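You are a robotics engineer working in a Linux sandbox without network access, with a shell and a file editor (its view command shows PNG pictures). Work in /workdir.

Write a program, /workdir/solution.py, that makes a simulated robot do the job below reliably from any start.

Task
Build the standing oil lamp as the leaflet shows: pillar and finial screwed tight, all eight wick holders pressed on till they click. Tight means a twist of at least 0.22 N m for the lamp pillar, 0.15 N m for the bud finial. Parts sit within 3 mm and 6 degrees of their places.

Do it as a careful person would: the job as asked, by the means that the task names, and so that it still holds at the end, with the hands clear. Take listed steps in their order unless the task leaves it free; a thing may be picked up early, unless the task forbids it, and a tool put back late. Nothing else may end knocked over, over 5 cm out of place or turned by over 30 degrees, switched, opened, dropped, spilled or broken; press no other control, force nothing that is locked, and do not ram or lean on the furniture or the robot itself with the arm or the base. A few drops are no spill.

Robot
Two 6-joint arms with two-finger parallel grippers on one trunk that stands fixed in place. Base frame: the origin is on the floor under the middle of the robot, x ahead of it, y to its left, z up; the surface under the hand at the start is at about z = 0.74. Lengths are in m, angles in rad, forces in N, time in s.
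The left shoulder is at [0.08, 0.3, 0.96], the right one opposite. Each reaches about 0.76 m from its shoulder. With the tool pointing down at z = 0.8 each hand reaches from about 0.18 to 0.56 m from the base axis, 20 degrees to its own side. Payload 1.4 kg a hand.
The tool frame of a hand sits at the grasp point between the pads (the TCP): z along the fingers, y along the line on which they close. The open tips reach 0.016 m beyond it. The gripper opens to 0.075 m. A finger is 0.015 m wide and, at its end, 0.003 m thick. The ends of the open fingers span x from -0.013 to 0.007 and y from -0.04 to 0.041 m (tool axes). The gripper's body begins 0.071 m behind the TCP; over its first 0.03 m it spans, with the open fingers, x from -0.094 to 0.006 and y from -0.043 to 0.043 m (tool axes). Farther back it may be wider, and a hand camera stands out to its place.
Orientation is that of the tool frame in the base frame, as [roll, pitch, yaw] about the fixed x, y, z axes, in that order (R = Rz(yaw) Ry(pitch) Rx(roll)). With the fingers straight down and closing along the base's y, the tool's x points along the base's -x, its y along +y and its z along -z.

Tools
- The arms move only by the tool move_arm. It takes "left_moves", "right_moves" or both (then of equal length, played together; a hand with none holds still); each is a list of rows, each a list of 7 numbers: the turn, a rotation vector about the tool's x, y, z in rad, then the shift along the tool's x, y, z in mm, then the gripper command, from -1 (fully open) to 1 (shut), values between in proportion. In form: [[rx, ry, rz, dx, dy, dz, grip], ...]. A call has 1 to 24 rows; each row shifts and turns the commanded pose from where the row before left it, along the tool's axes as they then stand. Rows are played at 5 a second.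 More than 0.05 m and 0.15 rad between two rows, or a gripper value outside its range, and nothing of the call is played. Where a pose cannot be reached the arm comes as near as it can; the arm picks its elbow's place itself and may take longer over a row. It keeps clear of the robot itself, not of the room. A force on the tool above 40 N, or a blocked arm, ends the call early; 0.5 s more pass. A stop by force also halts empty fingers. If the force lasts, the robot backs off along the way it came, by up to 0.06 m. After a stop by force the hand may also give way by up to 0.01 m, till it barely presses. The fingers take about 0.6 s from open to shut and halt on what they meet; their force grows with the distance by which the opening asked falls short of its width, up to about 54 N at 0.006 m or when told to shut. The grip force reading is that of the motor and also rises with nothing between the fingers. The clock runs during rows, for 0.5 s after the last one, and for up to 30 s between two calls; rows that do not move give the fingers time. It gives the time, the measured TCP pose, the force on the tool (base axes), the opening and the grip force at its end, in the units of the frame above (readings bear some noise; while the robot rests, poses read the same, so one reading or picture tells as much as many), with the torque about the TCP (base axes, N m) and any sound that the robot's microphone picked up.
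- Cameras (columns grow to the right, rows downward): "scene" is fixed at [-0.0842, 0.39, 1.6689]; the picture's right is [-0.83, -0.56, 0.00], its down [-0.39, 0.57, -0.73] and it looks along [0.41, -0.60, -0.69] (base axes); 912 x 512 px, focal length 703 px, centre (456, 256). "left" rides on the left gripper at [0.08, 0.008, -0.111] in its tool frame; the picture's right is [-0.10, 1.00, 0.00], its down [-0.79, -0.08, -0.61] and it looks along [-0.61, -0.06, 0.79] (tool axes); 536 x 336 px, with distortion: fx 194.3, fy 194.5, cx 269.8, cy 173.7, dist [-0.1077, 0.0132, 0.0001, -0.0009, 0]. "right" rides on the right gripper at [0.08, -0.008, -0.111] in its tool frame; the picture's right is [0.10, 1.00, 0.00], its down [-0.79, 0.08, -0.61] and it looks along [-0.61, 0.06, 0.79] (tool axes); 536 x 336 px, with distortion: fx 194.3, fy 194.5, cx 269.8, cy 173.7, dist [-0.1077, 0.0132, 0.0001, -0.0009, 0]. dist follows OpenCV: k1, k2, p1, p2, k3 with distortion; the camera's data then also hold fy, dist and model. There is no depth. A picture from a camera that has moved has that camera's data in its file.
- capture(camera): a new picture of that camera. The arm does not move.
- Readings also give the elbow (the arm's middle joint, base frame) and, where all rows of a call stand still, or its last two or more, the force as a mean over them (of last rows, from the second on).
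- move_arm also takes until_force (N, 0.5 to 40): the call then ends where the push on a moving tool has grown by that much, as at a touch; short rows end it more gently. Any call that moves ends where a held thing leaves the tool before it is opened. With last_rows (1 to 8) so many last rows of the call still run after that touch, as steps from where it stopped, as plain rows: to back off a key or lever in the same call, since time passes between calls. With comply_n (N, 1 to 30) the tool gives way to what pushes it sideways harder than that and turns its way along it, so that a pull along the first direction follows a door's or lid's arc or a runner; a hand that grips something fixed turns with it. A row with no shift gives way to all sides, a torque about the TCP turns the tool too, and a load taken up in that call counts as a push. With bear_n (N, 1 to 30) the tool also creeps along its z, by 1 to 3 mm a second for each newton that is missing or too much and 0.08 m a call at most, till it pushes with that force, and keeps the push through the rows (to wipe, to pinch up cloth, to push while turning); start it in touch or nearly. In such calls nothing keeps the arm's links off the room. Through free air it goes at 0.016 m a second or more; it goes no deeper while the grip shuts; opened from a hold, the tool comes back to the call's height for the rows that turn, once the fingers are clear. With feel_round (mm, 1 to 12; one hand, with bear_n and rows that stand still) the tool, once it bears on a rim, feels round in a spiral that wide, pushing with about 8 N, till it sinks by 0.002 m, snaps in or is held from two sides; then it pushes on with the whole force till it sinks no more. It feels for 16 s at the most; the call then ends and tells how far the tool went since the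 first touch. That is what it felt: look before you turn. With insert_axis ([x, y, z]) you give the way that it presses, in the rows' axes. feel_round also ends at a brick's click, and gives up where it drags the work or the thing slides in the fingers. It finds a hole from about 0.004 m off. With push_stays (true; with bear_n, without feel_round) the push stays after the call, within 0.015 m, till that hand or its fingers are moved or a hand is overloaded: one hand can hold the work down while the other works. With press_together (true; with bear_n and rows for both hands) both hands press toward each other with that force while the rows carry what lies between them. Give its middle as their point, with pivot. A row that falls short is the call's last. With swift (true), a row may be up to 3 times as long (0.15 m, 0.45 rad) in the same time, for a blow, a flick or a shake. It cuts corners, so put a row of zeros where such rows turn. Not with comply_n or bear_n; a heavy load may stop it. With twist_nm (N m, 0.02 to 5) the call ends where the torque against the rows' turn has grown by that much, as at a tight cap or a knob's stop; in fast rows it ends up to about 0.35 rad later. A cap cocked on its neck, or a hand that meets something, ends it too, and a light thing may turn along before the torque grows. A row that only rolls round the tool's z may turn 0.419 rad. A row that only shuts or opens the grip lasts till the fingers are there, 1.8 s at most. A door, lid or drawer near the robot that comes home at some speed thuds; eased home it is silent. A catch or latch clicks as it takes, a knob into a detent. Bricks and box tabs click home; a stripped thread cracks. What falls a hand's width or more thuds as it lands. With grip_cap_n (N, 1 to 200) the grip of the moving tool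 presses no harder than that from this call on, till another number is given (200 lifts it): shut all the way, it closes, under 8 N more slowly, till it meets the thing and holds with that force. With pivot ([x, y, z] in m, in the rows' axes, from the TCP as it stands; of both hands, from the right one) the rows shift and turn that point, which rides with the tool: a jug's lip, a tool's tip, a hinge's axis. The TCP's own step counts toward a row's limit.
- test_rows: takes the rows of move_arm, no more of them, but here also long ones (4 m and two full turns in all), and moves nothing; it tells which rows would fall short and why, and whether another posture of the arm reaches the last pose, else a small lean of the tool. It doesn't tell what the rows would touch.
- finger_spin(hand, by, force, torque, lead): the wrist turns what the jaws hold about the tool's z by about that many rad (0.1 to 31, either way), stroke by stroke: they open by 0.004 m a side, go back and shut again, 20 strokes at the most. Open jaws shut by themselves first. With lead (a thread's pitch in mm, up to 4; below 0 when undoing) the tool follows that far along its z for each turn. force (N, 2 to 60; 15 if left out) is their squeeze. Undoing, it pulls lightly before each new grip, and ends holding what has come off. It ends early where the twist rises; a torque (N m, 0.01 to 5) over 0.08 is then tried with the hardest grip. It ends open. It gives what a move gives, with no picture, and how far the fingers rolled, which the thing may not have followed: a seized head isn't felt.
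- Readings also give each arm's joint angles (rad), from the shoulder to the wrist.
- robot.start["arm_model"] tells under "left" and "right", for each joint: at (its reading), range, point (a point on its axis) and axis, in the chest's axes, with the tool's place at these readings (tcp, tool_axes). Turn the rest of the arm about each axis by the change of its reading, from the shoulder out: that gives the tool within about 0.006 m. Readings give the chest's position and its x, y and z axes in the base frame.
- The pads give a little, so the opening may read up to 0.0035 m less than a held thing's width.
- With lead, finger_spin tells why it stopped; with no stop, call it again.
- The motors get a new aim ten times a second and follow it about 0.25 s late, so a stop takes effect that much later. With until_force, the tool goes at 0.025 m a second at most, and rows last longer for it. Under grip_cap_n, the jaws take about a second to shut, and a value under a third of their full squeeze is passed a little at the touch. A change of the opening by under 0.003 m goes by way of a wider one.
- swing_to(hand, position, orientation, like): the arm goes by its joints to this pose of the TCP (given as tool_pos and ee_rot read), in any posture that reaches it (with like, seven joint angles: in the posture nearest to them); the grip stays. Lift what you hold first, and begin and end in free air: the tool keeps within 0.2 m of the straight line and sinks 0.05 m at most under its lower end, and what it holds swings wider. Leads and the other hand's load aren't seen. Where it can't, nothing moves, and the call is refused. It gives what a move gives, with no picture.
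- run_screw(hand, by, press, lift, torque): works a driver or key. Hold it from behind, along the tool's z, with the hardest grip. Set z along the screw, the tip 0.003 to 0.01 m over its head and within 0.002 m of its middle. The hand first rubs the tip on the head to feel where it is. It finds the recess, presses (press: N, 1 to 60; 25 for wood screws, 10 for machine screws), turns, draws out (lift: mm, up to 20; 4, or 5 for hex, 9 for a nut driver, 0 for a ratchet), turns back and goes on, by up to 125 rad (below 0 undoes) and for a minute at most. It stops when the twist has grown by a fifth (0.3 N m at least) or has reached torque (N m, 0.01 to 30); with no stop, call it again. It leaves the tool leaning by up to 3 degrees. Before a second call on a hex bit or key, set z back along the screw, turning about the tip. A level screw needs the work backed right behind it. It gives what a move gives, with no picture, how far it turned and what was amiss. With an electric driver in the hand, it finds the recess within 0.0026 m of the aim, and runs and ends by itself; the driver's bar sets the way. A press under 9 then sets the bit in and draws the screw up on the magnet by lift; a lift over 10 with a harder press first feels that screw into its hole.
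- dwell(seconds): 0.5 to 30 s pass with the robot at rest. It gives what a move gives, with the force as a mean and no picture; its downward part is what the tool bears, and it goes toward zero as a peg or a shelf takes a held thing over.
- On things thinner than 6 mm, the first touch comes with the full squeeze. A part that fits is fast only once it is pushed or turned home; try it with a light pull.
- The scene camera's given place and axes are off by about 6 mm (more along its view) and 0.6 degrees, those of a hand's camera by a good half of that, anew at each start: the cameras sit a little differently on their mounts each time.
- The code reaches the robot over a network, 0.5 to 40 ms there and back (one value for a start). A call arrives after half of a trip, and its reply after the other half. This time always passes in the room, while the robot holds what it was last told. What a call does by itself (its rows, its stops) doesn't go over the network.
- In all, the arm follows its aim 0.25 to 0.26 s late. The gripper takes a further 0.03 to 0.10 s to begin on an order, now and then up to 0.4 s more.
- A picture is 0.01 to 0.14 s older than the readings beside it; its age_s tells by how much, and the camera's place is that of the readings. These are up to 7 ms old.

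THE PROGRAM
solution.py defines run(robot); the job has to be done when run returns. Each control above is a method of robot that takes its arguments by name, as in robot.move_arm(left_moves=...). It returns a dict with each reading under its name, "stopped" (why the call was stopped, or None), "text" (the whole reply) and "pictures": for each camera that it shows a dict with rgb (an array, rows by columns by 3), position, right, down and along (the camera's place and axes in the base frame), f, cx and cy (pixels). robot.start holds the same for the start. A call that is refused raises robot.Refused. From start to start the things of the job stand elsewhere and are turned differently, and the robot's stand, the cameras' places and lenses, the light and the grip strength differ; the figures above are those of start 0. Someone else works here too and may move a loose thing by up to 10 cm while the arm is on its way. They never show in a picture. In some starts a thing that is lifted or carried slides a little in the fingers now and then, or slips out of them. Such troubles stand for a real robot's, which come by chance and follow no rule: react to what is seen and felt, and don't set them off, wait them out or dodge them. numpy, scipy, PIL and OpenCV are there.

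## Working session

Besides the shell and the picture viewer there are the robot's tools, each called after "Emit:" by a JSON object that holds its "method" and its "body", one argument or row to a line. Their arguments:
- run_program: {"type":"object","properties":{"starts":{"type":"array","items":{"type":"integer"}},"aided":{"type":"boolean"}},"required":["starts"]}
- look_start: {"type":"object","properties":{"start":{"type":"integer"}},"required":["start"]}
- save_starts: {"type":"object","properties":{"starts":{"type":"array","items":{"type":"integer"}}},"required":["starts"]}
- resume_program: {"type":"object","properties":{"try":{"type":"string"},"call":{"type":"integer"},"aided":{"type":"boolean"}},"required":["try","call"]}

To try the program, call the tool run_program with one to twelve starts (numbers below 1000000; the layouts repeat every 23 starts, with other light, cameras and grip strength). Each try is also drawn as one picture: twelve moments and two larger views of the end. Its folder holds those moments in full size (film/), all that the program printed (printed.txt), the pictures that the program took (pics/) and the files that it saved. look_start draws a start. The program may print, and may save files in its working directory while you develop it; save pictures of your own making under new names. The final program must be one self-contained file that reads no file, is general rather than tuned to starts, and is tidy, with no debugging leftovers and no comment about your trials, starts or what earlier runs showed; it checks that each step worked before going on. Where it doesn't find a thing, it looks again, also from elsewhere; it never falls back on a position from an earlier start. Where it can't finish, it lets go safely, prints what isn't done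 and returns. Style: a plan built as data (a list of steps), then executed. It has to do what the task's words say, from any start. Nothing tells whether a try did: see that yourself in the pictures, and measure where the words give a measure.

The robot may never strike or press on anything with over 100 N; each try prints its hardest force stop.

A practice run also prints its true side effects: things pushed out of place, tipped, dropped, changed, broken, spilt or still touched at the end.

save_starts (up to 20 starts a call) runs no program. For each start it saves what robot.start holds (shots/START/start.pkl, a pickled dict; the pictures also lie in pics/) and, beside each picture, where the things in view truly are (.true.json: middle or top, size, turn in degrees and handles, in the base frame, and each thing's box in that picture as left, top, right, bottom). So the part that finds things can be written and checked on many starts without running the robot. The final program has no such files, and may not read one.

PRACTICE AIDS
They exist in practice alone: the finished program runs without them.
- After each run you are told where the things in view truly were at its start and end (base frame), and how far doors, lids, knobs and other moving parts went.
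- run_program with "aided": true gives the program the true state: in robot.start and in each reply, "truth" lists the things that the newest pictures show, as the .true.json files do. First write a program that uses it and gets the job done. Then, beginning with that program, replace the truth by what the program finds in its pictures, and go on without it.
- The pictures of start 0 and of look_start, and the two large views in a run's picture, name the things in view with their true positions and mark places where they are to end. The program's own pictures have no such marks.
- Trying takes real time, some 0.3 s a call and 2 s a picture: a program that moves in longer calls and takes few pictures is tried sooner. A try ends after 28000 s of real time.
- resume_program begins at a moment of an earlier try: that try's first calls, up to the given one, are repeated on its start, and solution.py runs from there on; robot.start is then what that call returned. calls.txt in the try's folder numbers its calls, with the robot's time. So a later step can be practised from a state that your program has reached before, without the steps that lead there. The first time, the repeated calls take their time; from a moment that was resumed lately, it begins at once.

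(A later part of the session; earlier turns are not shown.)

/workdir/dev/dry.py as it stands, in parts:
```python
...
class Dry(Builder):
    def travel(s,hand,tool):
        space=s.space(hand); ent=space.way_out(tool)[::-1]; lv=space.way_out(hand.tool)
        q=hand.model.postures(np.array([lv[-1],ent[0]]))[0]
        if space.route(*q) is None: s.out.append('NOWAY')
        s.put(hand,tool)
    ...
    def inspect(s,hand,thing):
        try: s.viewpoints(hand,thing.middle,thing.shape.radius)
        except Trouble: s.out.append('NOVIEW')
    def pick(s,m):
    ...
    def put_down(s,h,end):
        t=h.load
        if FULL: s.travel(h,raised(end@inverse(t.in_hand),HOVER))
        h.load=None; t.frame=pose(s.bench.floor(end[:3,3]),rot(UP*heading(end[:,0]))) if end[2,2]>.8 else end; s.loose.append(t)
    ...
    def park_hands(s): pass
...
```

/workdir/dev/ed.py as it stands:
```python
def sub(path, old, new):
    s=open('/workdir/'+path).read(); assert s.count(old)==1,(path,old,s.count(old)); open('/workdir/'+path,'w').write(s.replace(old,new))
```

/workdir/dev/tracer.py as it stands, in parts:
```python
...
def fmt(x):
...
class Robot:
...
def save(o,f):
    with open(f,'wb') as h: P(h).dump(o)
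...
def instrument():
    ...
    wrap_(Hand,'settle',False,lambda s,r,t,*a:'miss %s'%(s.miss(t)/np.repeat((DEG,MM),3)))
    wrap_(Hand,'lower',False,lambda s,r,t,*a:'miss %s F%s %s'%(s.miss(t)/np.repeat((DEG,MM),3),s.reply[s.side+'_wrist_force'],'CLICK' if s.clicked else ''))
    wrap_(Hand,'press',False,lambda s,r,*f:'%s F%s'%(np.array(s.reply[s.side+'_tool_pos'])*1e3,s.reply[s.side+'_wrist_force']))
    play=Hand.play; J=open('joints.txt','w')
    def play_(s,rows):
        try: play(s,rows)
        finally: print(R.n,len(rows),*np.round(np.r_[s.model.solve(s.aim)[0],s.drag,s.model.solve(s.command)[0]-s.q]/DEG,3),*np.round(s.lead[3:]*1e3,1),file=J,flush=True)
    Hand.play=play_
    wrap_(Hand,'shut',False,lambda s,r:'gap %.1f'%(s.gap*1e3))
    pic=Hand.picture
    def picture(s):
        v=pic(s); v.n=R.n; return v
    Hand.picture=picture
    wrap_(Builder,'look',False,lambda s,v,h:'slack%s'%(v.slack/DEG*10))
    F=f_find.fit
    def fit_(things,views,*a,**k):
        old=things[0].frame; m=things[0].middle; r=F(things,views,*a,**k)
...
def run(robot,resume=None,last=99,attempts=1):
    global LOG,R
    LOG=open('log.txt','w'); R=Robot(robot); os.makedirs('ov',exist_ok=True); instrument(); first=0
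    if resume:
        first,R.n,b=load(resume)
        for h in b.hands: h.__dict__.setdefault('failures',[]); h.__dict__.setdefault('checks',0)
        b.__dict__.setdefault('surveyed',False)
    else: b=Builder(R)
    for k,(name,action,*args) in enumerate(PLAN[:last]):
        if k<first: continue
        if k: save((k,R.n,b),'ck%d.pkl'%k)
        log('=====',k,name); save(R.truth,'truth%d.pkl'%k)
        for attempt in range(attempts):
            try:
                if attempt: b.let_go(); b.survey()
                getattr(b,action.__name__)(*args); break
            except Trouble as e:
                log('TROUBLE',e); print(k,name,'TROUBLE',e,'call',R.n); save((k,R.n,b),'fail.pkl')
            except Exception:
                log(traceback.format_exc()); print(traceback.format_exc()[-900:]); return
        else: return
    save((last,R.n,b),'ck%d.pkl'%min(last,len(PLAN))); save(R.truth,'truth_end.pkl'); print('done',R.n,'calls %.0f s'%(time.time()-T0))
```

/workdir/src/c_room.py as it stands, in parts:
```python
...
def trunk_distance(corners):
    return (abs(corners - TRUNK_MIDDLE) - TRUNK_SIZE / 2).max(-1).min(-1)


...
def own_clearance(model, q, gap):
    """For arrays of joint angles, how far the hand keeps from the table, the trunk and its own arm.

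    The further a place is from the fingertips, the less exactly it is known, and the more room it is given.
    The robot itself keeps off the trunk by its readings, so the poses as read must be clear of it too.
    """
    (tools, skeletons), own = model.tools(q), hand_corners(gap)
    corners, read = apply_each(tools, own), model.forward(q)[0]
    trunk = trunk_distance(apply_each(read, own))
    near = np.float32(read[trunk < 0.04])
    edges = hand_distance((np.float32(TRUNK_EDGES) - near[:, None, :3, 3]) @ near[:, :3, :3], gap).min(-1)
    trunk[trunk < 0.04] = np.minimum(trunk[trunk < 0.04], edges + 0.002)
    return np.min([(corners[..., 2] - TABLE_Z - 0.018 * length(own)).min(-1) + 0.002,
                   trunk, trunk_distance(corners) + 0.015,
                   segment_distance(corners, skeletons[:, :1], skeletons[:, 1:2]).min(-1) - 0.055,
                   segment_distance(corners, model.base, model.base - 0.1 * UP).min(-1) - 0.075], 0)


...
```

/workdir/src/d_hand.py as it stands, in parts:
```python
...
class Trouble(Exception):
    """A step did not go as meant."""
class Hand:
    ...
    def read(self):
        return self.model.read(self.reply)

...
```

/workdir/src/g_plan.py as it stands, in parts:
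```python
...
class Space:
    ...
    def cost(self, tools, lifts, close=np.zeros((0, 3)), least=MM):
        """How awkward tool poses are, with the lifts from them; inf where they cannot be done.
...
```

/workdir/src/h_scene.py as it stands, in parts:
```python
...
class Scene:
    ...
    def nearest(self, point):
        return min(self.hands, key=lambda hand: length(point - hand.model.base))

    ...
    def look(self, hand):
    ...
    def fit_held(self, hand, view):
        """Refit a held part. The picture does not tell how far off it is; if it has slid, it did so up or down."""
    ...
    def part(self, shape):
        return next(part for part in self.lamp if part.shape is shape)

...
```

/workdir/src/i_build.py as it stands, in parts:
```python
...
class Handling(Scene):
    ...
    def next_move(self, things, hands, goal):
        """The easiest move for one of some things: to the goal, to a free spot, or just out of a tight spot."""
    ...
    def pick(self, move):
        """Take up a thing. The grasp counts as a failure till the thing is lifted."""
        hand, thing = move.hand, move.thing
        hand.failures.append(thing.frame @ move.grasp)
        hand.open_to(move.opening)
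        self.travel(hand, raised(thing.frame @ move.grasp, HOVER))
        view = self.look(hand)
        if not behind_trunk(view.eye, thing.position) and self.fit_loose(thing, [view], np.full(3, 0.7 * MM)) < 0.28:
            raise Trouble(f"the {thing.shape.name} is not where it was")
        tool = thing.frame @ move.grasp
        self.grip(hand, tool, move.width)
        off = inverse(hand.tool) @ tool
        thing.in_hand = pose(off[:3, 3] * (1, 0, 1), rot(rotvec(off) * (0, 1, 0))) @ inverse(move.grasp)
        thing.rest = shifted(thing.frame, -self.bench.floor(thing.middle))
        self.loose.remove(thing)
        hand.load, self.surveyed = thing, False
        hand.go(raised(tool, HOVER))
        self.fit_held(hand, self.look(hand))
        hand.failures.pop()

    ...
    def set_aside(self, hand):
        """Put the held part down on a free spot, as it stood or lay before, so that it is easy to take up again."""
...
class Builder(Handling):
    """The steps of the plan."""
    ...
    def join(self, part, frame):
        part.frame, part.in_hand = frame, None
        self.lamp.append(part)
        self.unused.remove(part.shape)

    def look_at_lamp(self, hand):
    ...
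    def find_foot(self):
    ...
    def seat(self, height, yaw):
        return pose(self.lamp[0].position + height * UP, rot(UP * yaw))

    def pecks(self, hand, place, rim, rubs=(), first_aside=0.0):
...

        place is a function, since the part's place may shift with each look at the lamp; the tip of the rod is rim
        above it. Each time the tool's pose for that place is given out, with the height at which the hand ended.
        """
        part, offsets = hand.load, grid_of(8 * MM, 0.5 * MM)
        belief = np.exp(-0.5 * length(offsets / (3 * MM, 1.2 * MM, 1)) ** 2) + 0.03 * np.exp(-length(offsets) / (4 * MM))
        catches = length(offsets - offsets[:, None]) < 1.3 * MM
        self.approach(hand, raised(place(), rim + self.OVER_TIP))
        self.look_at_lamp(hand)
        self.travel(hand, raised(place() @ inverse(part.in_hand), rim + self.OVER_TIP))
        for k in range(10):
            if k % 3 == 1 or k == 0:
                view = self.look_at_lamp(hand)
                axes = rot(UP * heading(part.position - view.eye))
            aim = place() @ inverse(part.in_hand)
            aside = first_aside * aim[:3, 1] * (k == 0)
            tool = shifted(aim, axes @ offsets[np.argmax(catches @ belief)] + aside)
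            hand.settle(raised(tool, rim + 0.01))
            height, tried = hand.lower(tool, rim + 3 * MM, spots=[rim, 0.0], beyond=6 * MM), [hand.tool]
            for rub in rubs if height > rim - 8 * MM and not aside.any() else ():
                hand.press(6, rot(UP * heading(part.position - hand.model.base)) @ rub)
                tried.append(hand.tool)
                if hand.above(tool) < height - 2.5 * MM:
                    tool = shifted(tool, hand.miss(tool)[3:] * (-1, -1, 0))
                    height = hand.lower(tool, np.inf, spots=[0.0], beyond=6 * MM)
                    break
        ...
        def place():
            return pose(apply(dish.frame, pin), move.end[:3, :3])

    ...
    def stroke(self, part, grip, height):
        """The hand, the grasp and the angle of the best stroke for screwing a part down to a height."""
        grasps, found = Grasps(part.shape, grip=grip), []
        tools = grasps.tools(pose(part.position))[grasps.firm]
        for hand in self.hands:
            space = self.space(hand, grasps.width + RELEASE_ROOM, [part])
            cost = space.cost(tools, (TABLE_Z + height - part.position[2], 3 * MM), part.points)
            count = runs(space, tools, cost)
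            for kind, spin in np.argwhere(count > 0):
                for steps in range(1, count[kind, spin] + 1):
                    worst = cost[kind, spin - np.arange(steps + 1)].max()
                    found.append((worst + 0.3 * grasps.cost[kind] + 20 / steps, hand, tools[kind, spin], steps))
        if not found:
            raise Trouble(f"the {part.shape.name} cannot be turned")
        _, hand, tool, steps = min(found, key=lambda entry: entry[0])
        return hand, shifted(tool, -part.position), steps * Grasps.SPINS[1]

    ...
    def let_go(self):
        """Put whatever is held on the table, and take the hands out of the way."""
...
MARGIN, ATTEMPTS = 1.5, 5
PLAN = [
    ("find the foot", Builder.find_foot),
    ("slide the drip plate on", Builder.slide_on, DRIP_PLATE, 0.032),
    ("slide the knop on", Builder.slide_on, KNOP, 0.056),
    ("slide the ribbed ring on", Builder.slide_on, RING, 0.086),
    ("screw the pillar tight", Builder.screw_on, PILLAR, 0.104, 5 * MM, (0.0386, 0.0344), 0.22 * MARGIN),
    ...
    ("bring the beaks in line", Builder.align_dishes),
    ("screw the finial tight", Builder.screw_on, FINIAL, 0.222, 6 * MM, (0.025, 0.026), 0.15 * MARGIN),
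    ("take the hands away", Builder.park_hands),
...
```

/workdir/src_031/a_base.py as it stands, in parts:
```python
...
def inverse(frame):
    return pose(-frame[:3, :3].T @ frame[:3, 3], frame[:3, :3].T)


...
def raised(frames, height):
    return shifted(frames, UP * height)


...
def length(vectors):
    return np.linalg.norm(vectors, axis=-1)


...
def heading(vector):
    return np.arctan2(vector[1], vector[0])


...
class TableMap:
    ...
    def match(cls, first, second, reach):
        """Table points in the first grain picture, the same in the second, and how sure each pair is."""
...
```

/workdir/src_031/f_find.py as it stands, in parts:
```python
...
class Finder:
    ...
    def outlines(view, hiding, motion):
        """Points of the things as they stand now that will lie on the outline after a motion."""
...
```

```bash
cd /workdir; cat src/e_bench.py src/f_find.py; cat dev/ed.py dev/dry.py
```

```text
from d_hand import *


# ---------------------------------------------------------------- the table, the leaflet and the board

class Plan:
    """Maps of the work area as seen from straight above."""

    CELL, ORIGIN, SHAPE = 2 * MM, np.array([0.05, -1.05]), (470, 950)

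    @classmethod
    def points(cls, cells, height=0.0):
        xy = cls.ORIGIN + np.asarray(cells) * cls.CELL
        return np.concatenate([xy, np.full(xy.shape[:-1] + (1,), TABLE_Z + height)], -1)

    @classmethod
    def everywhere(cls):
        return cls.points(np.moveaxis(np.indices(cls.SHAPE), 0, -1))

    @classmethod
    def votes(cls, views, masks, height):
        """For each kind of mask, how many views show it at each place of this height. Near views count more."""
        coarse, total = cls.points(np.moveaxis(np.mgrid[2:cls.SHAPE[0]:5, 2:cls.SHAPE[1]:5], 0, -1), height), 0
        for view, kinds in zip(views, masks):
            pixels, weight = (cv2.resize(np.float32(values), cls.SHAPE[::-1])
                              for values in (view.project(coarse), (0.3 / length(coarse - view.eye)) ** 2))
            total = total + cv2.remap(np.float32(np.dstack(kinds)), pixels, None, cv2.INTER_LINEAR) * weight[..., None]
        return np.moveaxis(total, 2, 0)

    @classmethod
    def lay(cls, score, size):
        """The pose of the rectangle of this size that covers the highest score. Its x points away from the robot."""
        side = max(cls.SHAPE)

        def best(angle):
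            axes = turns(2, angle)[:2, :2]
            start = np.array(cls.SHAPE) / 2 - axes @ (side / 2, side / 2)
            turned = cv2.warpAffine(score, np.c_[axes[::-1, ::-1], start[::-1]], (side, side),
                                    flags=cv2.INTER_LINEAR | cv2.WARP_INVERSE_MAP)
            means = cv2.blur(turned, tuple(np.int32(np.array(size[::-1]) / cls.CELL) // 2 * 2 + 1))
            return means.max(), angle, cls.points(start + axes @ np.unravel_index(means.argmax(), means.shape))

        angle = max(map(best, np.arange(-90, 90, 4) * DEG))[1]
        _, angle, middle = max(map(best, angle + np.arange(-3, 3.1, 0.5) * DEG))
        return pose(middle, rot(UP * (angle + np.pi * (along(angle) @ middle < 0))))


def rectangle(size, height=0.0):
    return np.c_[np.array([(-1, -1), (1, -1), (1, 1), (-1, 1)]) * size / 2, np.full(4, height)]


def inset(frame, size, points):
    """How far points lie within a rectangle."""
    return (np.array(size) / 2 - abs(apply(inverse(frame), points)[..., :2])).min(-1)


def sheet(origin, first, second, cell):
    a, b = grid(*(np.linspace(0, 1, int(length(side) / cell) + 2) for side in (first, second)))
    return np.array(origin) + np.outer(a, first) + np.outer(b, second)


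class Bench:
    """What stays where it is: the table with the wall behind it, the leaflet on its stand, and the board."""

    BOARD, BOARD_HEIGHT = (0.086, 0.18), 0.012
    STAND, LEAFLET = (0.2, 0.42), np.array([0.08, 0.0, 0.287])

    def __init__(self, views):
        masks = [(view.table, view.warm, view.pale) for view in views]
        table, warm, pale = Plan.votes(views, masks, 0.0)
        total = table + warm + pale + 0.1
        labels = ndimage.label(grown(table / total > 0.6, -3))[0]
        top = grown(labels == np.bincount(labels[labels > 0]).argmax(), 3)
        middle, self.size, angle = cv2.minAreaRect(np.float32(Plan.points(np.argwhere(top))[:, :2]))
        self.table = pose((*middle, TABLE_Z), rot(UP * angle * DEG))
        within = inset(self.table, self.size, Plan.everywhere()) > 0
        self.stand = Plan.lay(np.float32((pale - table) / total * within), self.STAND)
        slices = [(table, warm, pale), Plan.votes(views, masks, self.BOARD_HEIGHT)]
        solid = np.min([(warm - 3 * table) / (warm + 3 * table + pale + 0.1) for table, warm, pale in slices], 0)
        self.board = Plan.lay(blur(np.float32(solid * within), 2), self.BOARD)
        (depth, width), (short, long) = self.STAND, np.array(self.BOARD) - 0.003
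        corner, across = np.array([-depth / 2, -width / 2 - 0.005, 0]), np.array([0, width + 0.01, 0])
        edge = corner + [(0, 0, 0), self.LEAFLET, (depth, 0, 0)]
        self.faces = [apply(self.stand, face) for face in (
            edge, edge + across, np.vstack([edge[:2], edge[1::-1] + across]))]
        self.faces.append(TRUNK_MIDDLE + rectangle(TRUNK_SIZE[:2], TRUNK_SIZE[2] / 2))
        back = apply(inverse(self.stand) @ self.table, rectangle(self.size))[:, 0].max()
        self.points = np.vstack([
            apply(self.stand, sheet(corner, across, self.LEAFLET, 0.012)),
            apply(self.stand, sheet(corner, across, (back + depth / 2, 0, 0), 0.03)),
            apply(self.stand, sheet((back + 0.01, -0.8, 0), (0, 1.6, 0), (0, 0, 0.6), 0.03)),
            apply(self.board, sheet((-short / 2, -long / 2, self.BOARD_HEIGHT), (short, 0, 0), (0, long, 0), 0.005))])

    def floor(self, point):
        """The point of the table or the board under a point."""
        return np.r_[point[:2], TABLE_Z + self.BOARD_HEIGHT * (inset(self.board, self.BOARD, point) > 0)]

    def open_top(self, points):
        """How far points lie from the table's edges and from the leaflet's stand."""
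        return np.minimum(inset(self.table, self.size, points), -inset(self.stand, self.STAND, points))

    def evidence(self, view):
        """For each pixel: 1 where a part is, -1 where none is, 0 where the picture does not tell.

        The first layer speaks of places lower than the board's top, which it may hide; the second of all above.
        """
        result = np.float32(view.warm | ~grown(grown(~view.table & ~view.warm & ~view.pale, -4), 8))
        beyond = ~view.region(apply(self.table, rectangle(self.size)))
        for face in self.faces:
            beyond |= view.region(face)
        result[grown(beyond, 2)] = 0
        shades = edge_image(view)
        contrast = length(shades - np.median(shades[view.table], 0)) if view.table.any() else 0 * result
        halo = grown(view.table, 2) & (contrast < 0.45 * cv2.dilate(contrast, np.ones((5, 5))))
        result[view.table | halo] = -1
        top, bottom = (view.region(apply(self.board, rectangle(self.BOARD, z))) for z in (self.BOARD_HEIGHT, 0))
        result[grown(top | bottom, 1) & (result > 0)] = 0
        low, wood = result.copy(), grown(top & (view.warm | view.pale), -2)
        if wood.sum() > 100:
            weight, shades = np.float32(wood), np.log(blur(view.rgb, 0.6) + 6)
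            for _ in range(3):
                usual = blur(shades * weight[..., None], 10) / (blur(weight, 10)[..., None] + 1e-6)
                odd = (abs(shades - usual).max(-1) > 0.16) & wood
                weight = np.float32(wood & ~odd) + 0.01 * wood
            result[wood] = np.where(grown(grown(odd, 2), -2), 1, -1)[wood]
        return np.dstack([low, result])
from e_bench import *
from scipy.linalg import block_diag
from scipy.optimize import linear_sum_assignment


# ---------------------------------------------------------------- finding the parts

UNSEEN = 0.3


class Finder:
    """Explains what several views show of brass by the silhouettes of parts."""

    def __init__(self, bench, views):
        self.bench, self.views = bench, views
        self.evidence = [bench.evidence(view) for view in views]

    def explain(self, thing):
        """Take a known thing out of the evidence."""
        for view, evidence in zip(self.views, self.evidence):
            if view.inside(view.project(thing.points)).any():
                covered = thing.shape.paint(view, thing.frame, np.zeros(2), view.table.shape[::-1])
                evidence[grown(covered, 2)[..., None] & (evidence > 0)] = 0

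    def spots(self):
        """Middles and radii of the lumps that no view sees through, the widest first. The board may hide a part of one."""
        places, found = Plan.everywhere(), []
        on_board = inset(self.bench.board, Bench.BOARD, places)
        for layer, (floor, where) in enumerate([(0.0, on_board < 0), (Bench.BOARD_HEIGHT, on_board > -0.004)]):
            masks = [(evidence[..., layer] > 0, evidence[..., layer] < 0) for evidence in self.evidence]
            full, empty = Plan.votes(self.views, masks, floor + 0.009)
            solid = full > 2.5 * empty + 0.5
            solid |= grown(solid, 3) & (empty < 0.5) & (on_board > -0.012)
            solid &= where & (self.bench.open_top(places) > -0.02)
            depth = blur(np.float32(ndimage.distance_transform_edt(solid)), 1) * Plan.CELL
            for cell in np.argwhere((depth == ndimage.maximum_filter(depth, 7)) & (depth > 3.2 * MM)):
                found.append((depth[tuple(cell)], Plan.points(cell, floor)))
        return sorted(found, key=lambda spot: -spot[0])

    def filled(self, point):
        """Whether all views show a part at a point."""
        return all(sample(evidence, view.project(point)).max() > 0 for view, evidence in zip(self.views, self.evidence))

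    def best_views(self, point, count=8):
        told = [np.mean(abs(sample(evidence, view.project(point + grid_of(0.012, 0.006))))) / length(view.eye - point)
                for view, evidence in zip(self.views, self.evidence)]
        return [k for k in np.argsort(told)[::-1][:count] if told[k] > 0]

    def score(self, shape, frame, chosen, shifts=np.zeros((1, 3))):
        """For shifts of a part: the area that it explains less what it wrongly covers, and that as a share."""
        points = apply(frame, shape.skin)
        middle, cell = points.mean(0), max(shape.radius / 6, 2.5 * MM)
        gain, told, total = np.zeros(len(shifts)), np.zeros(len(shifts)), 1e-9
        for k in chosen:
            view = self.views[k]
            distance = length(middle - view.eye)
            across = (points - view.eye) @ np.linalg.svd((middle - view.eye)[None])[2][1:].T
            across *= (distance / length(points - view.eye))[:, None]
            kept = np.unique(np.floor(across / cell) @ (1, 4096), return_index=True)[1]
            moves = view.project(middle + shifts) - view.project(middle)
            values = sample(self.evidence[k], view.project(points[kept]) + moves[:, None])
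            values = np.where(points[kept, 2] < TABLE_Z + Bench.BOARD_HEIGHT, values[..., 0], values[..., 1])
            gain += np.sum(values, 1) * cell ** 2 / distance
            told += np.sum(abs(values), 1) * cell ** 2 / distance
            total += len(kept) * cell ** 2 / distance
        return gain, gain / np.maximum(told, 0.4 * total)

    def match(self, shape, frames, chosen, reach):
        """The best of some poses, each shifted over the table: its gain, its share and the pose."""
        def best(frame, reach, step):
            shifts = grid_of(reach, step)
            gain, share = self.score(shape, frame, chosen, shifts)
            return gain.max(), share[gain.argmax()], shifted(frame, shifts[gain.argmax()])

        frame = max((best(frame, reach, reach / 3) for frame in frames), key=lambda found: found[0])[2]
        return best(frame, reach / 3, reach / 12)

    def guesses(self, radius, point):
        """The parts and rests that best explain a lump of this radius here, by area and outline, the best first."""
        chosen, found = self.best_views(point + 0.01 * UP), []
        for shape in SHAPES if chosen else ():
            if not 0.45 * shape.radius - 2 * MM < radius < shape.radius + 0.012:
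                continue
            for rest in shape.rests():
                period = 360 // shape.beaks if shape.beaks else 1 if abs(rest[2, 2]) > 0.99 else 360
                frames = shifted(turns(2, np.arange(0, period, min(period / 10, 20)) * DEG)[:period] @ rest, point)
                gain, share, frame = self.match(shape, frames, chosen, 0.009)
                found.append([gain * max(share, 0) * (1 if rest[2, 2] > 0.99 else 0.75), share, frame, shape])
        found = [guess for guess in sorted(found, key=lambda guess: -guess[0])[:4] if guess[1] > 0.1]
        for guess in found:
            views, thing = [self.views[k] for k in chosen[:6]], Thing(guess[3], guess[2])
            guess[0] *= fit([thing], views, (0, 0, 0), (2 * MM, 2 * MM, 0), reach=3) ** 2
        return sorted(found, key=lambda guess: -guess[0])

    def shows(self, thing):
        """From 1, where the views show the thing in its place, to -1, where they show that place empty."""
        return self.score(thing.shape, thing.frame, self.best_views(thing.middle))[1][0]

    def find(self, wanted):
        """Things of the wanted shapes as far as they are seen, and whatever else stands about."""
        lumps = []
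        for _ in range(2):
            for radius, point in self.spots():
                guesses = self.guesses(radius, point)
                if guesses and guesses[0][1] > 0.4:
                    lumps.append(guesses)
                    self.explain(Thing(guesses[0][3], guesses[0][2]))
        choice = [[next((guess for guess in lump if guess[3] is shape), None) for shape in wanted] for lump in lumps]
        worth = np.array([[guess[0] / lump[0][0] * lump[0][1] if guess else 0 for guess in row]
                          for lump, row in zip(lumps, choice)]).reshape(len(lumps), len(wanted))
        taken = {i: choice[i][j] for i, j in zip(*linear_sum_assignment(-worth)) if worth[i, j] > 0.25}
        return ([Thing(guess[3], guess[2]) for guess in taken.values()],
                [Thing(lump[0][3], lump[0][2]) for i, lump in enumerate(lumps) if i not in taken])


def grid_of(reach, step):
    """Level shifts in a square."""
    steps = np.arange(-reach, reach + step / 2, step)
    return np.column_stack(grid(steps, steps, [0.0]))


def hand_pixels(view):
    """Where the hand shows in its own camera's picture."""
    if not hasattr(view, "hand"):
        fingers = [(block + (0, view.gap / 2, 0)) * (1, side, 1) for block in FINGER.blocks for side in (1, -1)]
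        region = np.zeros(view.table.shape, np.uint8)
        for block in fingers + PALM.blocks[:1]:
            cv2.fillConvexPoly(region, cv2.convexHull(np.int32(view.project(apply(view.tool, block)))), 1)
        view.hand = np.float32(grown(region, 4) & ~view.table & ~view.warm & ~view.pale)
    return view.hand


def depth_image(view, things):
    """How far off the nearest of some things is at each pixel."""
    points = np.vstack([thing.points for thing in things] + [np.zeros((0, 3))])
    pixels, depth = view.project(points), np.full(view.table.shape, 9, np.float32)
    seen = view.inside(pixels, 0)
    np.minimum.at(depth, tuple(np.int32(pixels[seen] + 0.5).T[::-1]), length(points[seen] - view.eye))
    return cv2.erode(depth, np.ones((7, 7)))


def fit(things, views, turn, shift, others=(), starts=(np.eye(4),), reach=4, lead=0.04):
    """Move things as one till their outlines lie on the edges in the views.

    Returns the share of the outline that was found; it tends to UNSEEN where little of the things is in sight.
    turn and shift tell how far off they may be: for the base's axes, or as a matrix with a column for each way.
    The search begins from each of the motions in starts; the first has a lead. Other things may hide the things.
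    A bright or dark background makes outlines seem a little narrower or wider; that is fitted as well.
    """
    doubt, pivot = block_diag(*(np.diag(ways) if np.ndim(ways) == 1 else ways for ways in (turn, shift)), 0.5), things[0].middle
    prior = np.linalg.inv(doubt @ doubt.T + 1e-12 * np.eye(7))
    depths = [[depth_image(view, [other for other in (*things, *others) if other is not thing]) for thing in things]
              for view in views]

    def outlines(view, hiding, motion):
        """Points of the things as they stand now that will lie on the outline after a motion."""
        found = []
        for thing, depth in zip(things, hiding):
            local, normals, spans = thing.shape.outline(view, motion @ thing.frame)
            points = apply(motion @ thing.frame, local)
            pixels = view.project(points)
            seen = (sample(hand_pixels(view), pixels - 2 * normals) < 0.5) & ~behind_trunk(view.eye, points) & (
                sample(depth, pixels) > length(points - view.eye) - 0.007)
            found.append((apply(thing.frame, local[seen]), normals[seen], spans[seen]))
        return view, *map(np.concatenate, zip(*found))

    def settle(motion, total, reaches):
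        sights = [outlines(view, hiding, motion) for view, hiding in zip(views, depths)]
        for reach in reaches:
            normal, pull, hits, count = prior.copy(), -prior @ total, 20 * UNSEEN, 20.0
            for view, points, normals, spans in sights:
                points = apply(motion, points)
                pixels = view.project(points)
                offset, clear = find_edges(view, pixels + total[6] * normals, normals, reach)
                gain = np.sum((view.project(points + 1e-4 * np.eye(3)[:, None]) - pixels) * normals, 2).T / 1e-4
                rows = np.c_[np.cross(points - apply(motion, pivot), gain), gain, np.ones(len(gain))]
                weight = spans * clear / (1 + (offset / (0.35 * reach)) ** 2) ** 2
                normal += (rows.T * weight) @ rows
                pull += (rows.T * weight) @ offset
                hits, count = hits + np.sum(spans * clear / (1 + offset ** 4)), count + spans.sum()
            change = np.linalg.solve(normal, pull)
            motion, total = shifted(turn_about(apply(motion, pivot), change[:3]) @ motion, change[3:6]), total + change
            total[6] = np.clip(total[6], -0.7, 0.7)
        return motion, total, hits / count

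    tries = [settle(start, np.zeros(7), (reach, reach, 3, 3, 2, 2)) for start in starts]
    best = np.argmax([state[2] + lead * (state is tries[0]) for state in tries])
    motion, _, share = settle(*tries[best][:2], (2, 2, 2))
    for thing in things:
        thing.frame = motion @ thing.frame
    return share


def spins(thing, degrees):
    return [turn_about(thing.position, UP * angle * DEG) for angle in degrees]
def sub(path, old, new):
    s=open('/workdir/'+path).read(); assert s.count(old)==1,(path,old,s.count(old)); open('/workdir/'+path,'w').write(s.replace(old,new))
"""Plan a whole job from a survey checkpoint without the robot."""
import sys,time; sys.path.insert(0,'/workdir/dev')
import tracer
from tracer import *
class Dry(Builder):
    def travel(s,hand,tool):
        space=s.space(hand); ent=space.way_out(tool)[::-1]; lv=space.way_out(hand.tool)
        q=hand.model.postures(np.array([lv[-1],ent[0]]))[0]
        if space.route(*q) is None: s.out.append('NOWAY')
        s.put(hand,tool)
    def put(s,hand,tool):
        r=hand.as_read(tool); hand.reply=dict(hand.reply); hand.reply[hand.side+'_tool_pos']=r[:3,3]; hand.reply[hand.side+'_ee_rot']=Rotation.from_matrix(r[:3,:3]).as_euler('xyz')
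    def gap(s,hand,g): hand.reply=dict(hand.reply); hand.reply[hand.side+'_finger_gap']=g
    def inspect(s,hand,thing):
        try: s.viewpoints(hand,thing.middle,thing.shape.radius)
        except Trouble: s.out.append('NOVIEW')
    def pick(s,m):
        h,t=m.hand,m.thing; tool=t.frame@m.grasp; q,mg=h.model.postures(tool); sp=s.space(h,m.width+PICK_ROOM,[t])
        room=clearance(h.model,q[None],sp.gap,sp.points)[0]; own=own_clearance(h.model,q[None],sp.gap)[0]
        on=m.grasp[:3,3]+m.grasp[:3,2]*.009
        tag='%s%s%.0f'%('' if m.final else 'BRUSH' if m.end is None else 'relay',h.side[0].upper(),m.cost)
        if m.cost>8 or not m.final: tag+='(%s%s t%.0f h%.0f m%.0f r%.1f o%.1f)'%('' if t.upright else 'lying ',np.int32(t.position[:2]*1e3),np.arccos(-tool[2,2])/DEG,on[2]*1e3,mg/DEG,room*1e3,own*1e3)
        s.out.append(tag); s.gap(h,m.width+PICK_ROOM)
        if FULL: s.travel(h,raised(tool,HOVER))
        s.put(h,raised(tool,HOVER)); s.gap(h,m.width)
        t.in_hand=inverse(m.grasp); t.rest=shifted(t.frame,-s.bench.floor(t.middle)); s.loose.remove(t); h.load=t
    def put_down(s,h,end):
        t=h.load
        if FULL: s.travel(h,raised(end@inverse(t.in_hand),HOVER))
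        h.load=None; t.frame=pose(s.bench.floor(end[:3,3]),rot(UP*heading(end[:,0]))) if end[2,2]>.8 else end; s.loose.append(t)
    def drop(s,h,place,lift):
        t=h.load
        if FULL: s.travel(h,raised(place@inverse(t.in_hand),lift))
        h.load=None; s.join(t,place)
    def slide_on(s,shape,height):
        h,place,rim=s.bring(shape,height); s.drop(h,place(),rim+.014)
    def screw_on(s,shape,height,thread,grip,torque):
        h,place,rim=s.bring(shape,height+thread,True); s.drop(h,place(),rim+.014); p=s.part(shape)
        h,g,span=s.stroke(p,grip,height); s.out.append('%s%.0fdeg'%(h.side[0],span/DEG)); p.frame=s.seat(height,0)
    def press_on(s,m,dish,pin): s.drop(m.hand,pose(apply(dish.frame,pin),m.end[:3,:3]),.02)
    def turn_dish(s,dish,angle):
        s.out.append('TURN%.0f'%(angle/DEG)); T=turn_about(dish.position,UP*angle)
        for p in s.on_dish(dish): p.frame=T@p.frame
    def align_dishes(s): pass
    def park_hands(s): pass
FULL='full' in sys.argv
for f in sys.argv[1:]:
    if f=='full': continue
    k,n,b=load('runs/%s/ck1.pkl'%f); b.__class__=Dry; P_=b.bench.points; on=(abs(P_[:,2]-.752)<1e-6)&(inset(b.bench.board,Bench.BOARD,P_)>-1e-4); P_[on]=apply(b.bench.board,apply(inverse(b.bench.board),P_[on])*((83/86,177/180,1) if f<'025' else 1)); b.out=[]; t0=time.time()
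    for h in b.hands: h.failures=[]; h.checks=0; h.slack=np.zeros(6); h.offset=np.eye(4)
    for name,action,*args in PLAN[1:-1]:
        b.out.append('|'+(args[0].name[:4] if args and action.__name__!='press_holder' else ''))
        try: getattr(b,action.__name__)(*args)
        except Trouble as e: b.out.append('TROUBLE %s'%e); break
    print(f,' '.join(b.out),'%.0fs'%(time.time()-t0),flush=True)
```

```bash
cd /workdir; cat > /tmp/e1.py <<'EOF'
import sys; sys.path.insert(0,'dev')
from ed import sub
sub('src/i_build.py','''        view = self.look(hand)
        if hand.load:
            self.fit_held(hand, view)
        if self.fit_lamp''','''        view = self.look(hand)
        view.held = self.fit_held(hand, view) if hand.load else 0.0
        if self.fit_lamp''')
sub('src/i_build.py','''        self.look_at_lamp(hand)
        self.travel(hand, raised(place() @ inverse(part.in_hand), rim + self.OVER_TIP))
        for k in range(10):
            if k % 3 == 1 or k == 0:
                view = self.look_at_lamp(hand)
''','''        held = self.look_at_lamp(hand).held
        self.travel(hand, raised(place() @ inverse(part.in_hand), rim + self.OVER_TIP))
        for k in range(10):
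            if k % 3 == 1 or k == 0 or part.shape is HOLDER:
                view = self.look_at_lamp(hand)
                if k and view.held < held - 0.25 and part.shape is not HOLDER:
                    raise Trouble(f"the {part.shape.name} has turned in the fingers")
                held = held if k else view.held
''')
sub('src/i_build.py','(0.025, 0.026), 0.15 * MARGIN','(0.024, 0.026), 0.15 * MARGIN')
sub('src/i_build.py','worst + 0.3 * grasps.cost[kind]','worst + 0.6 * grasps.cost[kind]')
sub('dev/tracer.py',"print('done',R.n,'calls %.0f s'%(time.time()-T0))","print('done',R.n,'calls %.0f s, cpu %.0f'%(time.time()-T0,time.process_time()))")
EOF
python3 /tmp/e1.py
python3 - <<'EOF'
import sys; sys.path.insert(0,'/workdir/dev')
from ed import sub
sub('src/i_build.py','''        held = self.look_at_lamp(hand).held
        self.travel(hand, raised(place() @ inverse(part.in_hand), rim + self.OVER_TIP))
        for k in range(10):
            if k % 3 == 1 or k == 0 or part.shape is HOLDER:
                view = self.look_at_lamp(hand)
                if k and view.held < held - 0.25 and part.shape is not HOLDER:
                    raise Trouble(f"the {part.shape.name} has turned in the fingers")
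                held = held if k else view.held
''','''        self.look_at_lamp(hand)
        self.travel(hand, raised(place() @ inverse(part.in_hand), rim + self.OVER_TIP))
        first = view = self.look_at_lamp(hand)
        axes = rot(UP * heading(part.position - view.eye))
        for k in range(10):
            if k % 3 == 1 or (k and part.shape is HOLDER):
                view = self.look_at_lamp(hand)
            if view.held < first.held - 0.25 and part.shape is not HOLDER:
                raise Trouble(f"the {part.shape.name} has turned in the fingers")
''')
sub('src/i_build.py','''                axes = rot(UP * heading(part.position - view.eye))
            aim =''','''            aim =''')
EOF
sed -n '/def pecks/,/does not go on/p' src/i_build.py
cat > dev/build.py <<'EOF'
"""Concatenate src/*.py into one file."""
import re,sys,glob
HEAD='''"""Builds the standing oil lamp with two arms, by their hand cameras and by touch.

The arms first look over the table; its grain calibrates their soft joints, and the parts are found by their
outlines. Then the steps of PLAN (at the end of this file) are carried out one by one. Each step checks its result;
after trouble the hands are cleared, the table is surveyed afresh, and the step is tried again.
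"""
'''
imports,body=set(),[]
for f in sorted(glob.glob('/workdir/src/[a-i]_*.py')):
    lines=open(f).read().split('\n'); keep=[]
    for l in lines:
        if re.match(r'from [a-i]_\w+ import \*',l): continue
        if re.match(r'(import|from) \w',l): imports.add(l); continue
        keep.append(l)
    body.append('\n'.join(keep).strip('\n'))
imports=sorted(imports,key=lambda l:(l.startswith('from'),l))
text=HEAD+'\n'+'\n'.join(imports)+'\n\n'+'\n\n\n'.join(body)+'\n'
open(sys.argv[1] if len(sys.argv)>1 else '/workdir/solution.py','w').write(text)
print(len(text.split('\n')),'lines; longest',max(map(len,text.split('\n'))))
EOF
python3 dev/build.py /tmp/sol.py && cd /tmp && OMP_NUM_THREADS=1 python3 -c "import sol; print(len(sol.PLAN))"; cd /workdir; OMP_NUM_THREADS=1 timeout 500 python3 dev/dry.py 031_start9 031_start13 031_start20 &  cd /workdir; OMP_NUM_THREADS=1 timeout 500 python3 dev/dry.py 031_start1 031_start2; wait; ls runs/*start7/ck1.pkl runs/*start18/ck1.pkl runs/*start19/ck1.pkl
```

```text
    def pecks(self, hand, place, rim, rubs=(), first_aside=0.0):
        """Lower the held part over a rod or pin, again and again, each time where its hole is then likeliest to be.

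        place is a function, since the part's place may shift with each look at the lamp; the tip of the rod is rim
        above it. Each time the tool's pose for that place is given out, with the height at which the hand ended.
        """
        part, offsets = hand.load, grid_of(8 * MM, 0.5 * MM)
        belief = np.exp(-0.5 * length(offsets / (3 * MM, 1.2 * MM, 1)) ** 2) + 0.03 * np.exp(-length(offsets) / (4 * MM))
        catches = length(offsets - offsets[:, None]) < 1.3 * MM
        self.approach(hand, raised(place(), rim + self.OVER_TIP))
        self.look_at_lamp(hand)
        self.travel(hand, raised(place() @ inverse(part.in_hand), rim + self.OVER_TIP))
        first = view = self.look_at_lamp(hand)
        axes = rot(UP * heading(part.position - view.eye))
        for k in range(10):
            if k % 3 == 1 or (k and part.shape is HOLDER):
                view = self.look_at_lamp(hand)
            if view.held < first.held - 0.25 and part.shape is not HOLDER:
                raise Trouble(f"the {part.shape.name} has turned in the fingers")
            aim = place() @ inverse(part.in_hand)
            aside = first_aside * aim[:3, 1] * (k == 0)
            tool = shifted(aim, axes @ offsets[np.argmax(catches @ belief)] + aside)
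            hand.settle(raised(tool, rim + 0.01))
            height, tried = hand.lower(tool, rim + 3 * MM, spots=[rim, 0.0], beyond=6 * MM), [hand.tool]
            for rub in rubs if height > rim - 8 * MM and not aside.any() else ():
                hand.press(6, rot(UP * heading(part.position - hand.model.base)) @ rub)
                tried.append(hand.tool)
                if hand.above(tool) < height - 2.5 * MM:
                    tool = shifted(tool, hand.miss(tool)[3:] * (-1, -1, 0))
                    height = hand.lower(tool, np.inf, spots=[0.0], beyond=6 * MM)
                    break
            yield tool, height
            spots = (np.array(tried) - aim)[:, :3, 3] @ axes * (1, 1, 0)
            belief[length(offsets - spots[:, None]).min(0) < 1.3 * MM] *= 0.15
            hand.go(raised(tool, max(height, rim) + self.OVER_TIP))
        raise Trouble(f"the {part.shape.name} does not go on")
2164 lines; longest 131
19
031_start9 |drip R4 |knop L1 |ribb L2 |pill L2 l108deg |five L3 | R4 | L4 | R3 | L3 | TURN48 L4 |balu L2 |thre relayR9([ 757 -245] t55 h22 m13 r40.0 o13.6) L2 | L3 | TURN48 L7 | TURN48 relayR10([741 -90] t58 h31 m11 r12.3 o13.5) L3 | |fini R7 l108deg 49s
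031_start1 |drip R4 |knop R1 |ribb R2 |pill R1 r108deg |five R3 | L5 | L3 | R4 | R3 | R3 |balu R2 |thre relayR13([ 777 -271] t58 h22 m5 r10.7 o4.5) R3 | L5 | R3 | TURN-48 TURN-48 R7 | |fini R4 r108deg 56s
031_start2 |drip R1 |knop R1 |ribb R1 |pill R0 r132deg |five R2 | R3 | R3 | R2 | R2 | R2 |balu R1 |thre R2 | relayL10([ 202 -389] t58 h31 m11 r13.5 o13.5) R2 | relayR10(lying [ 314 -449] t35 h16 m35 r12.5 o2.6) R3 | BRUSHR23(lying [ 229 -382] t15 h15 m42 r0.6 o4.9) relayR10(lying [312 -49] t35 h16 m46 r40.0 o2.6) R3 | |fini R0 r132deg 78s
031_start13 |drip R3 |knop L1 |ribb L2 |pill L2 l108deg |five L2 | R5 | L4 | R3 | L3 | L3 |balu L2 |thre R5 | relayR13([424  30] t51 h31 m52 r12.5 o23.2) R6 | relayR9([ 749 -145] t58 h31 m13 r40.0 o13.5) L3 | TURN48 TURN48 relayR11(lying [413 -92] t50 h17 m31 r15.9 o2.5) L3 | |fini R7 l96deg 197s
031_start20 |drip R3 |knop L1 |ribb L2 |pill R0 l108deg |five L2 | R4 | R3 | L4 | R3 | L3 |balu L2 |thre R3 | L6 | R6 | R5 | |fini relayR9([ 756 -122] t58 h27 m5 r40.0 o9.5) L1 l108deg 68s
runs/018_start19/ck1.pkl
runs/018_start7/ck1.pkl
runs/021_start7/ck1.pkl
runs/022_start7/ck1.pkl
runs/024_start19/ck1.pkl
runs/024_start7/ck1.pklls: cannot access 'runs/*start18/ck1.pkl': No such file or directory
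```

```bash
cd /workdir; python3 - <<'EOF'
import sys; sys.path.insert(0,'/workdir/dev')
from ed import sub
sub('src/c_room.py','''    return np.min([(corners[..., 2] - TABLE_Z - 0.018 * length(own)).min(-1) + 0.002,
                   trunk, trunk_distance(corners) + 0.015,
''','''    forearm = np.linspace(skeletons[:, 1], skeletons[:, 2], 8, axis=1)
    return np.min([(corners[..., 2] - TABLE_Z - 0.018 * length(own)).min(-1) + 0.002,
                   trunk, trunk_distance(corners) + 0.015, trunk_distance(forearm) - 0.04,
''')
EOF
cat > solution.py <<'EOF'
import sys
sys.path.insert(0,'/workdir/dev')
import tracer
from tracer import *
def run(robot):
    tracer.LOG=open('log.txt','w'); tracer.R=R=Robot(robot); os.makedirs('ov',exist_ok=True); instrument(); b=Builder(R); b.find_foot()
    save((1,R.n,b),'ck1.pkl'); print('survey',R.n,'calls %.0f s cpu %.0f'%(time.time()-T0,time.process_time()))
    far=lambda t:length((t.position-b.nearest(t.position).model.base)[:2])
    for thing in sorted(b.loose,key=far)[::-1][:2]:
        if far(thing)<0.68: continue
        print(fmt(thing),'%.0f'%(1e3*far(thing)))
        goal=b.goal(thing.shape,b.seat(0.15,0),0.02)
        try:
            rough=b.next_move([thing],b.hands,goal); b.inspect(rough.hand,thing)
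            move=b.next_move([thing],[rough.hand],goal); print(fmt(move),'w %.1f'%(move.width*1e3),'h %.0f'%(1e3*(move.grasp[2,3]+.009*move.grasp[2,2])))
            b.pick(move); print('gap %.1f'%(move.hand.gap*1e3))
            if move.final or move.end is None: b.set_aside(move.hand)
            else: b.put_down(move.hand,move.end)
            b.inspect(move.hand,thing); print('ok',fmt(thing))
        except Trouble as e:
            print('TROUBLE',e,R.n); b.let_go()
    b.park_hands(); print('end',R.n,'calls %.0f s cpu %.0f'%(time.time()-T0,time.process_time()))
EOF
OMP_NUM_THREADS=1 timeout 500 python3 dev/dry.py 031_start2 & OMP_NUM_THREADS=1 timeout 500 python3 dev/dry.py 024_start19 024_start7; wait
```

```text
024_start19 |drip R2 |knop L1 |ribb L2 |pill R0 l144deg |five L2 | R3 | L3 | R2 | L3 | R3 |balu L6 |thre R3 | L4 | R4 | L6 | |fini R1 l108deg 64s
031_start2 |drip R1 |knop R1 |ribb R1 |pill R0 r132deg |five R2 | R3 | R3 | R2 | R2 | R2 |balu R1 |thre R2 | relayL10([ 202 -389] t58 h31 m11 r13.5 o13.5) R2 | relayR10(lying [ 314 -449] t35 h16 m35 r12.5 o2.6) R3 | BRUSHR23(lying [ 229 -382] t15 h15 m42 r0.6 o4.9) relayR10(lying [312 -49] t35 h16 m46 r40.0 o2.6) R3 | |fini R0 r132deg 74s
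024_start7 |drip L2 |knop L4 |ribb L1 |pill relayL6([781  76] t70 h68 m4 r18.8 o15.2) L0 l144deg |five L2 | L3 | L3 | L3 | L3 | L3 |balu L1 |thre relayR6([ 696 -107] t45 h16 m12 r40.0 o7.5) L2 | L5 | L9([492  80] t45 h13 m30 r1.6 o5.0) | relayR9([336 141] t15 h13 m14 r4.0 o6.1) L3 | |fini L1 l120deg 69s
```

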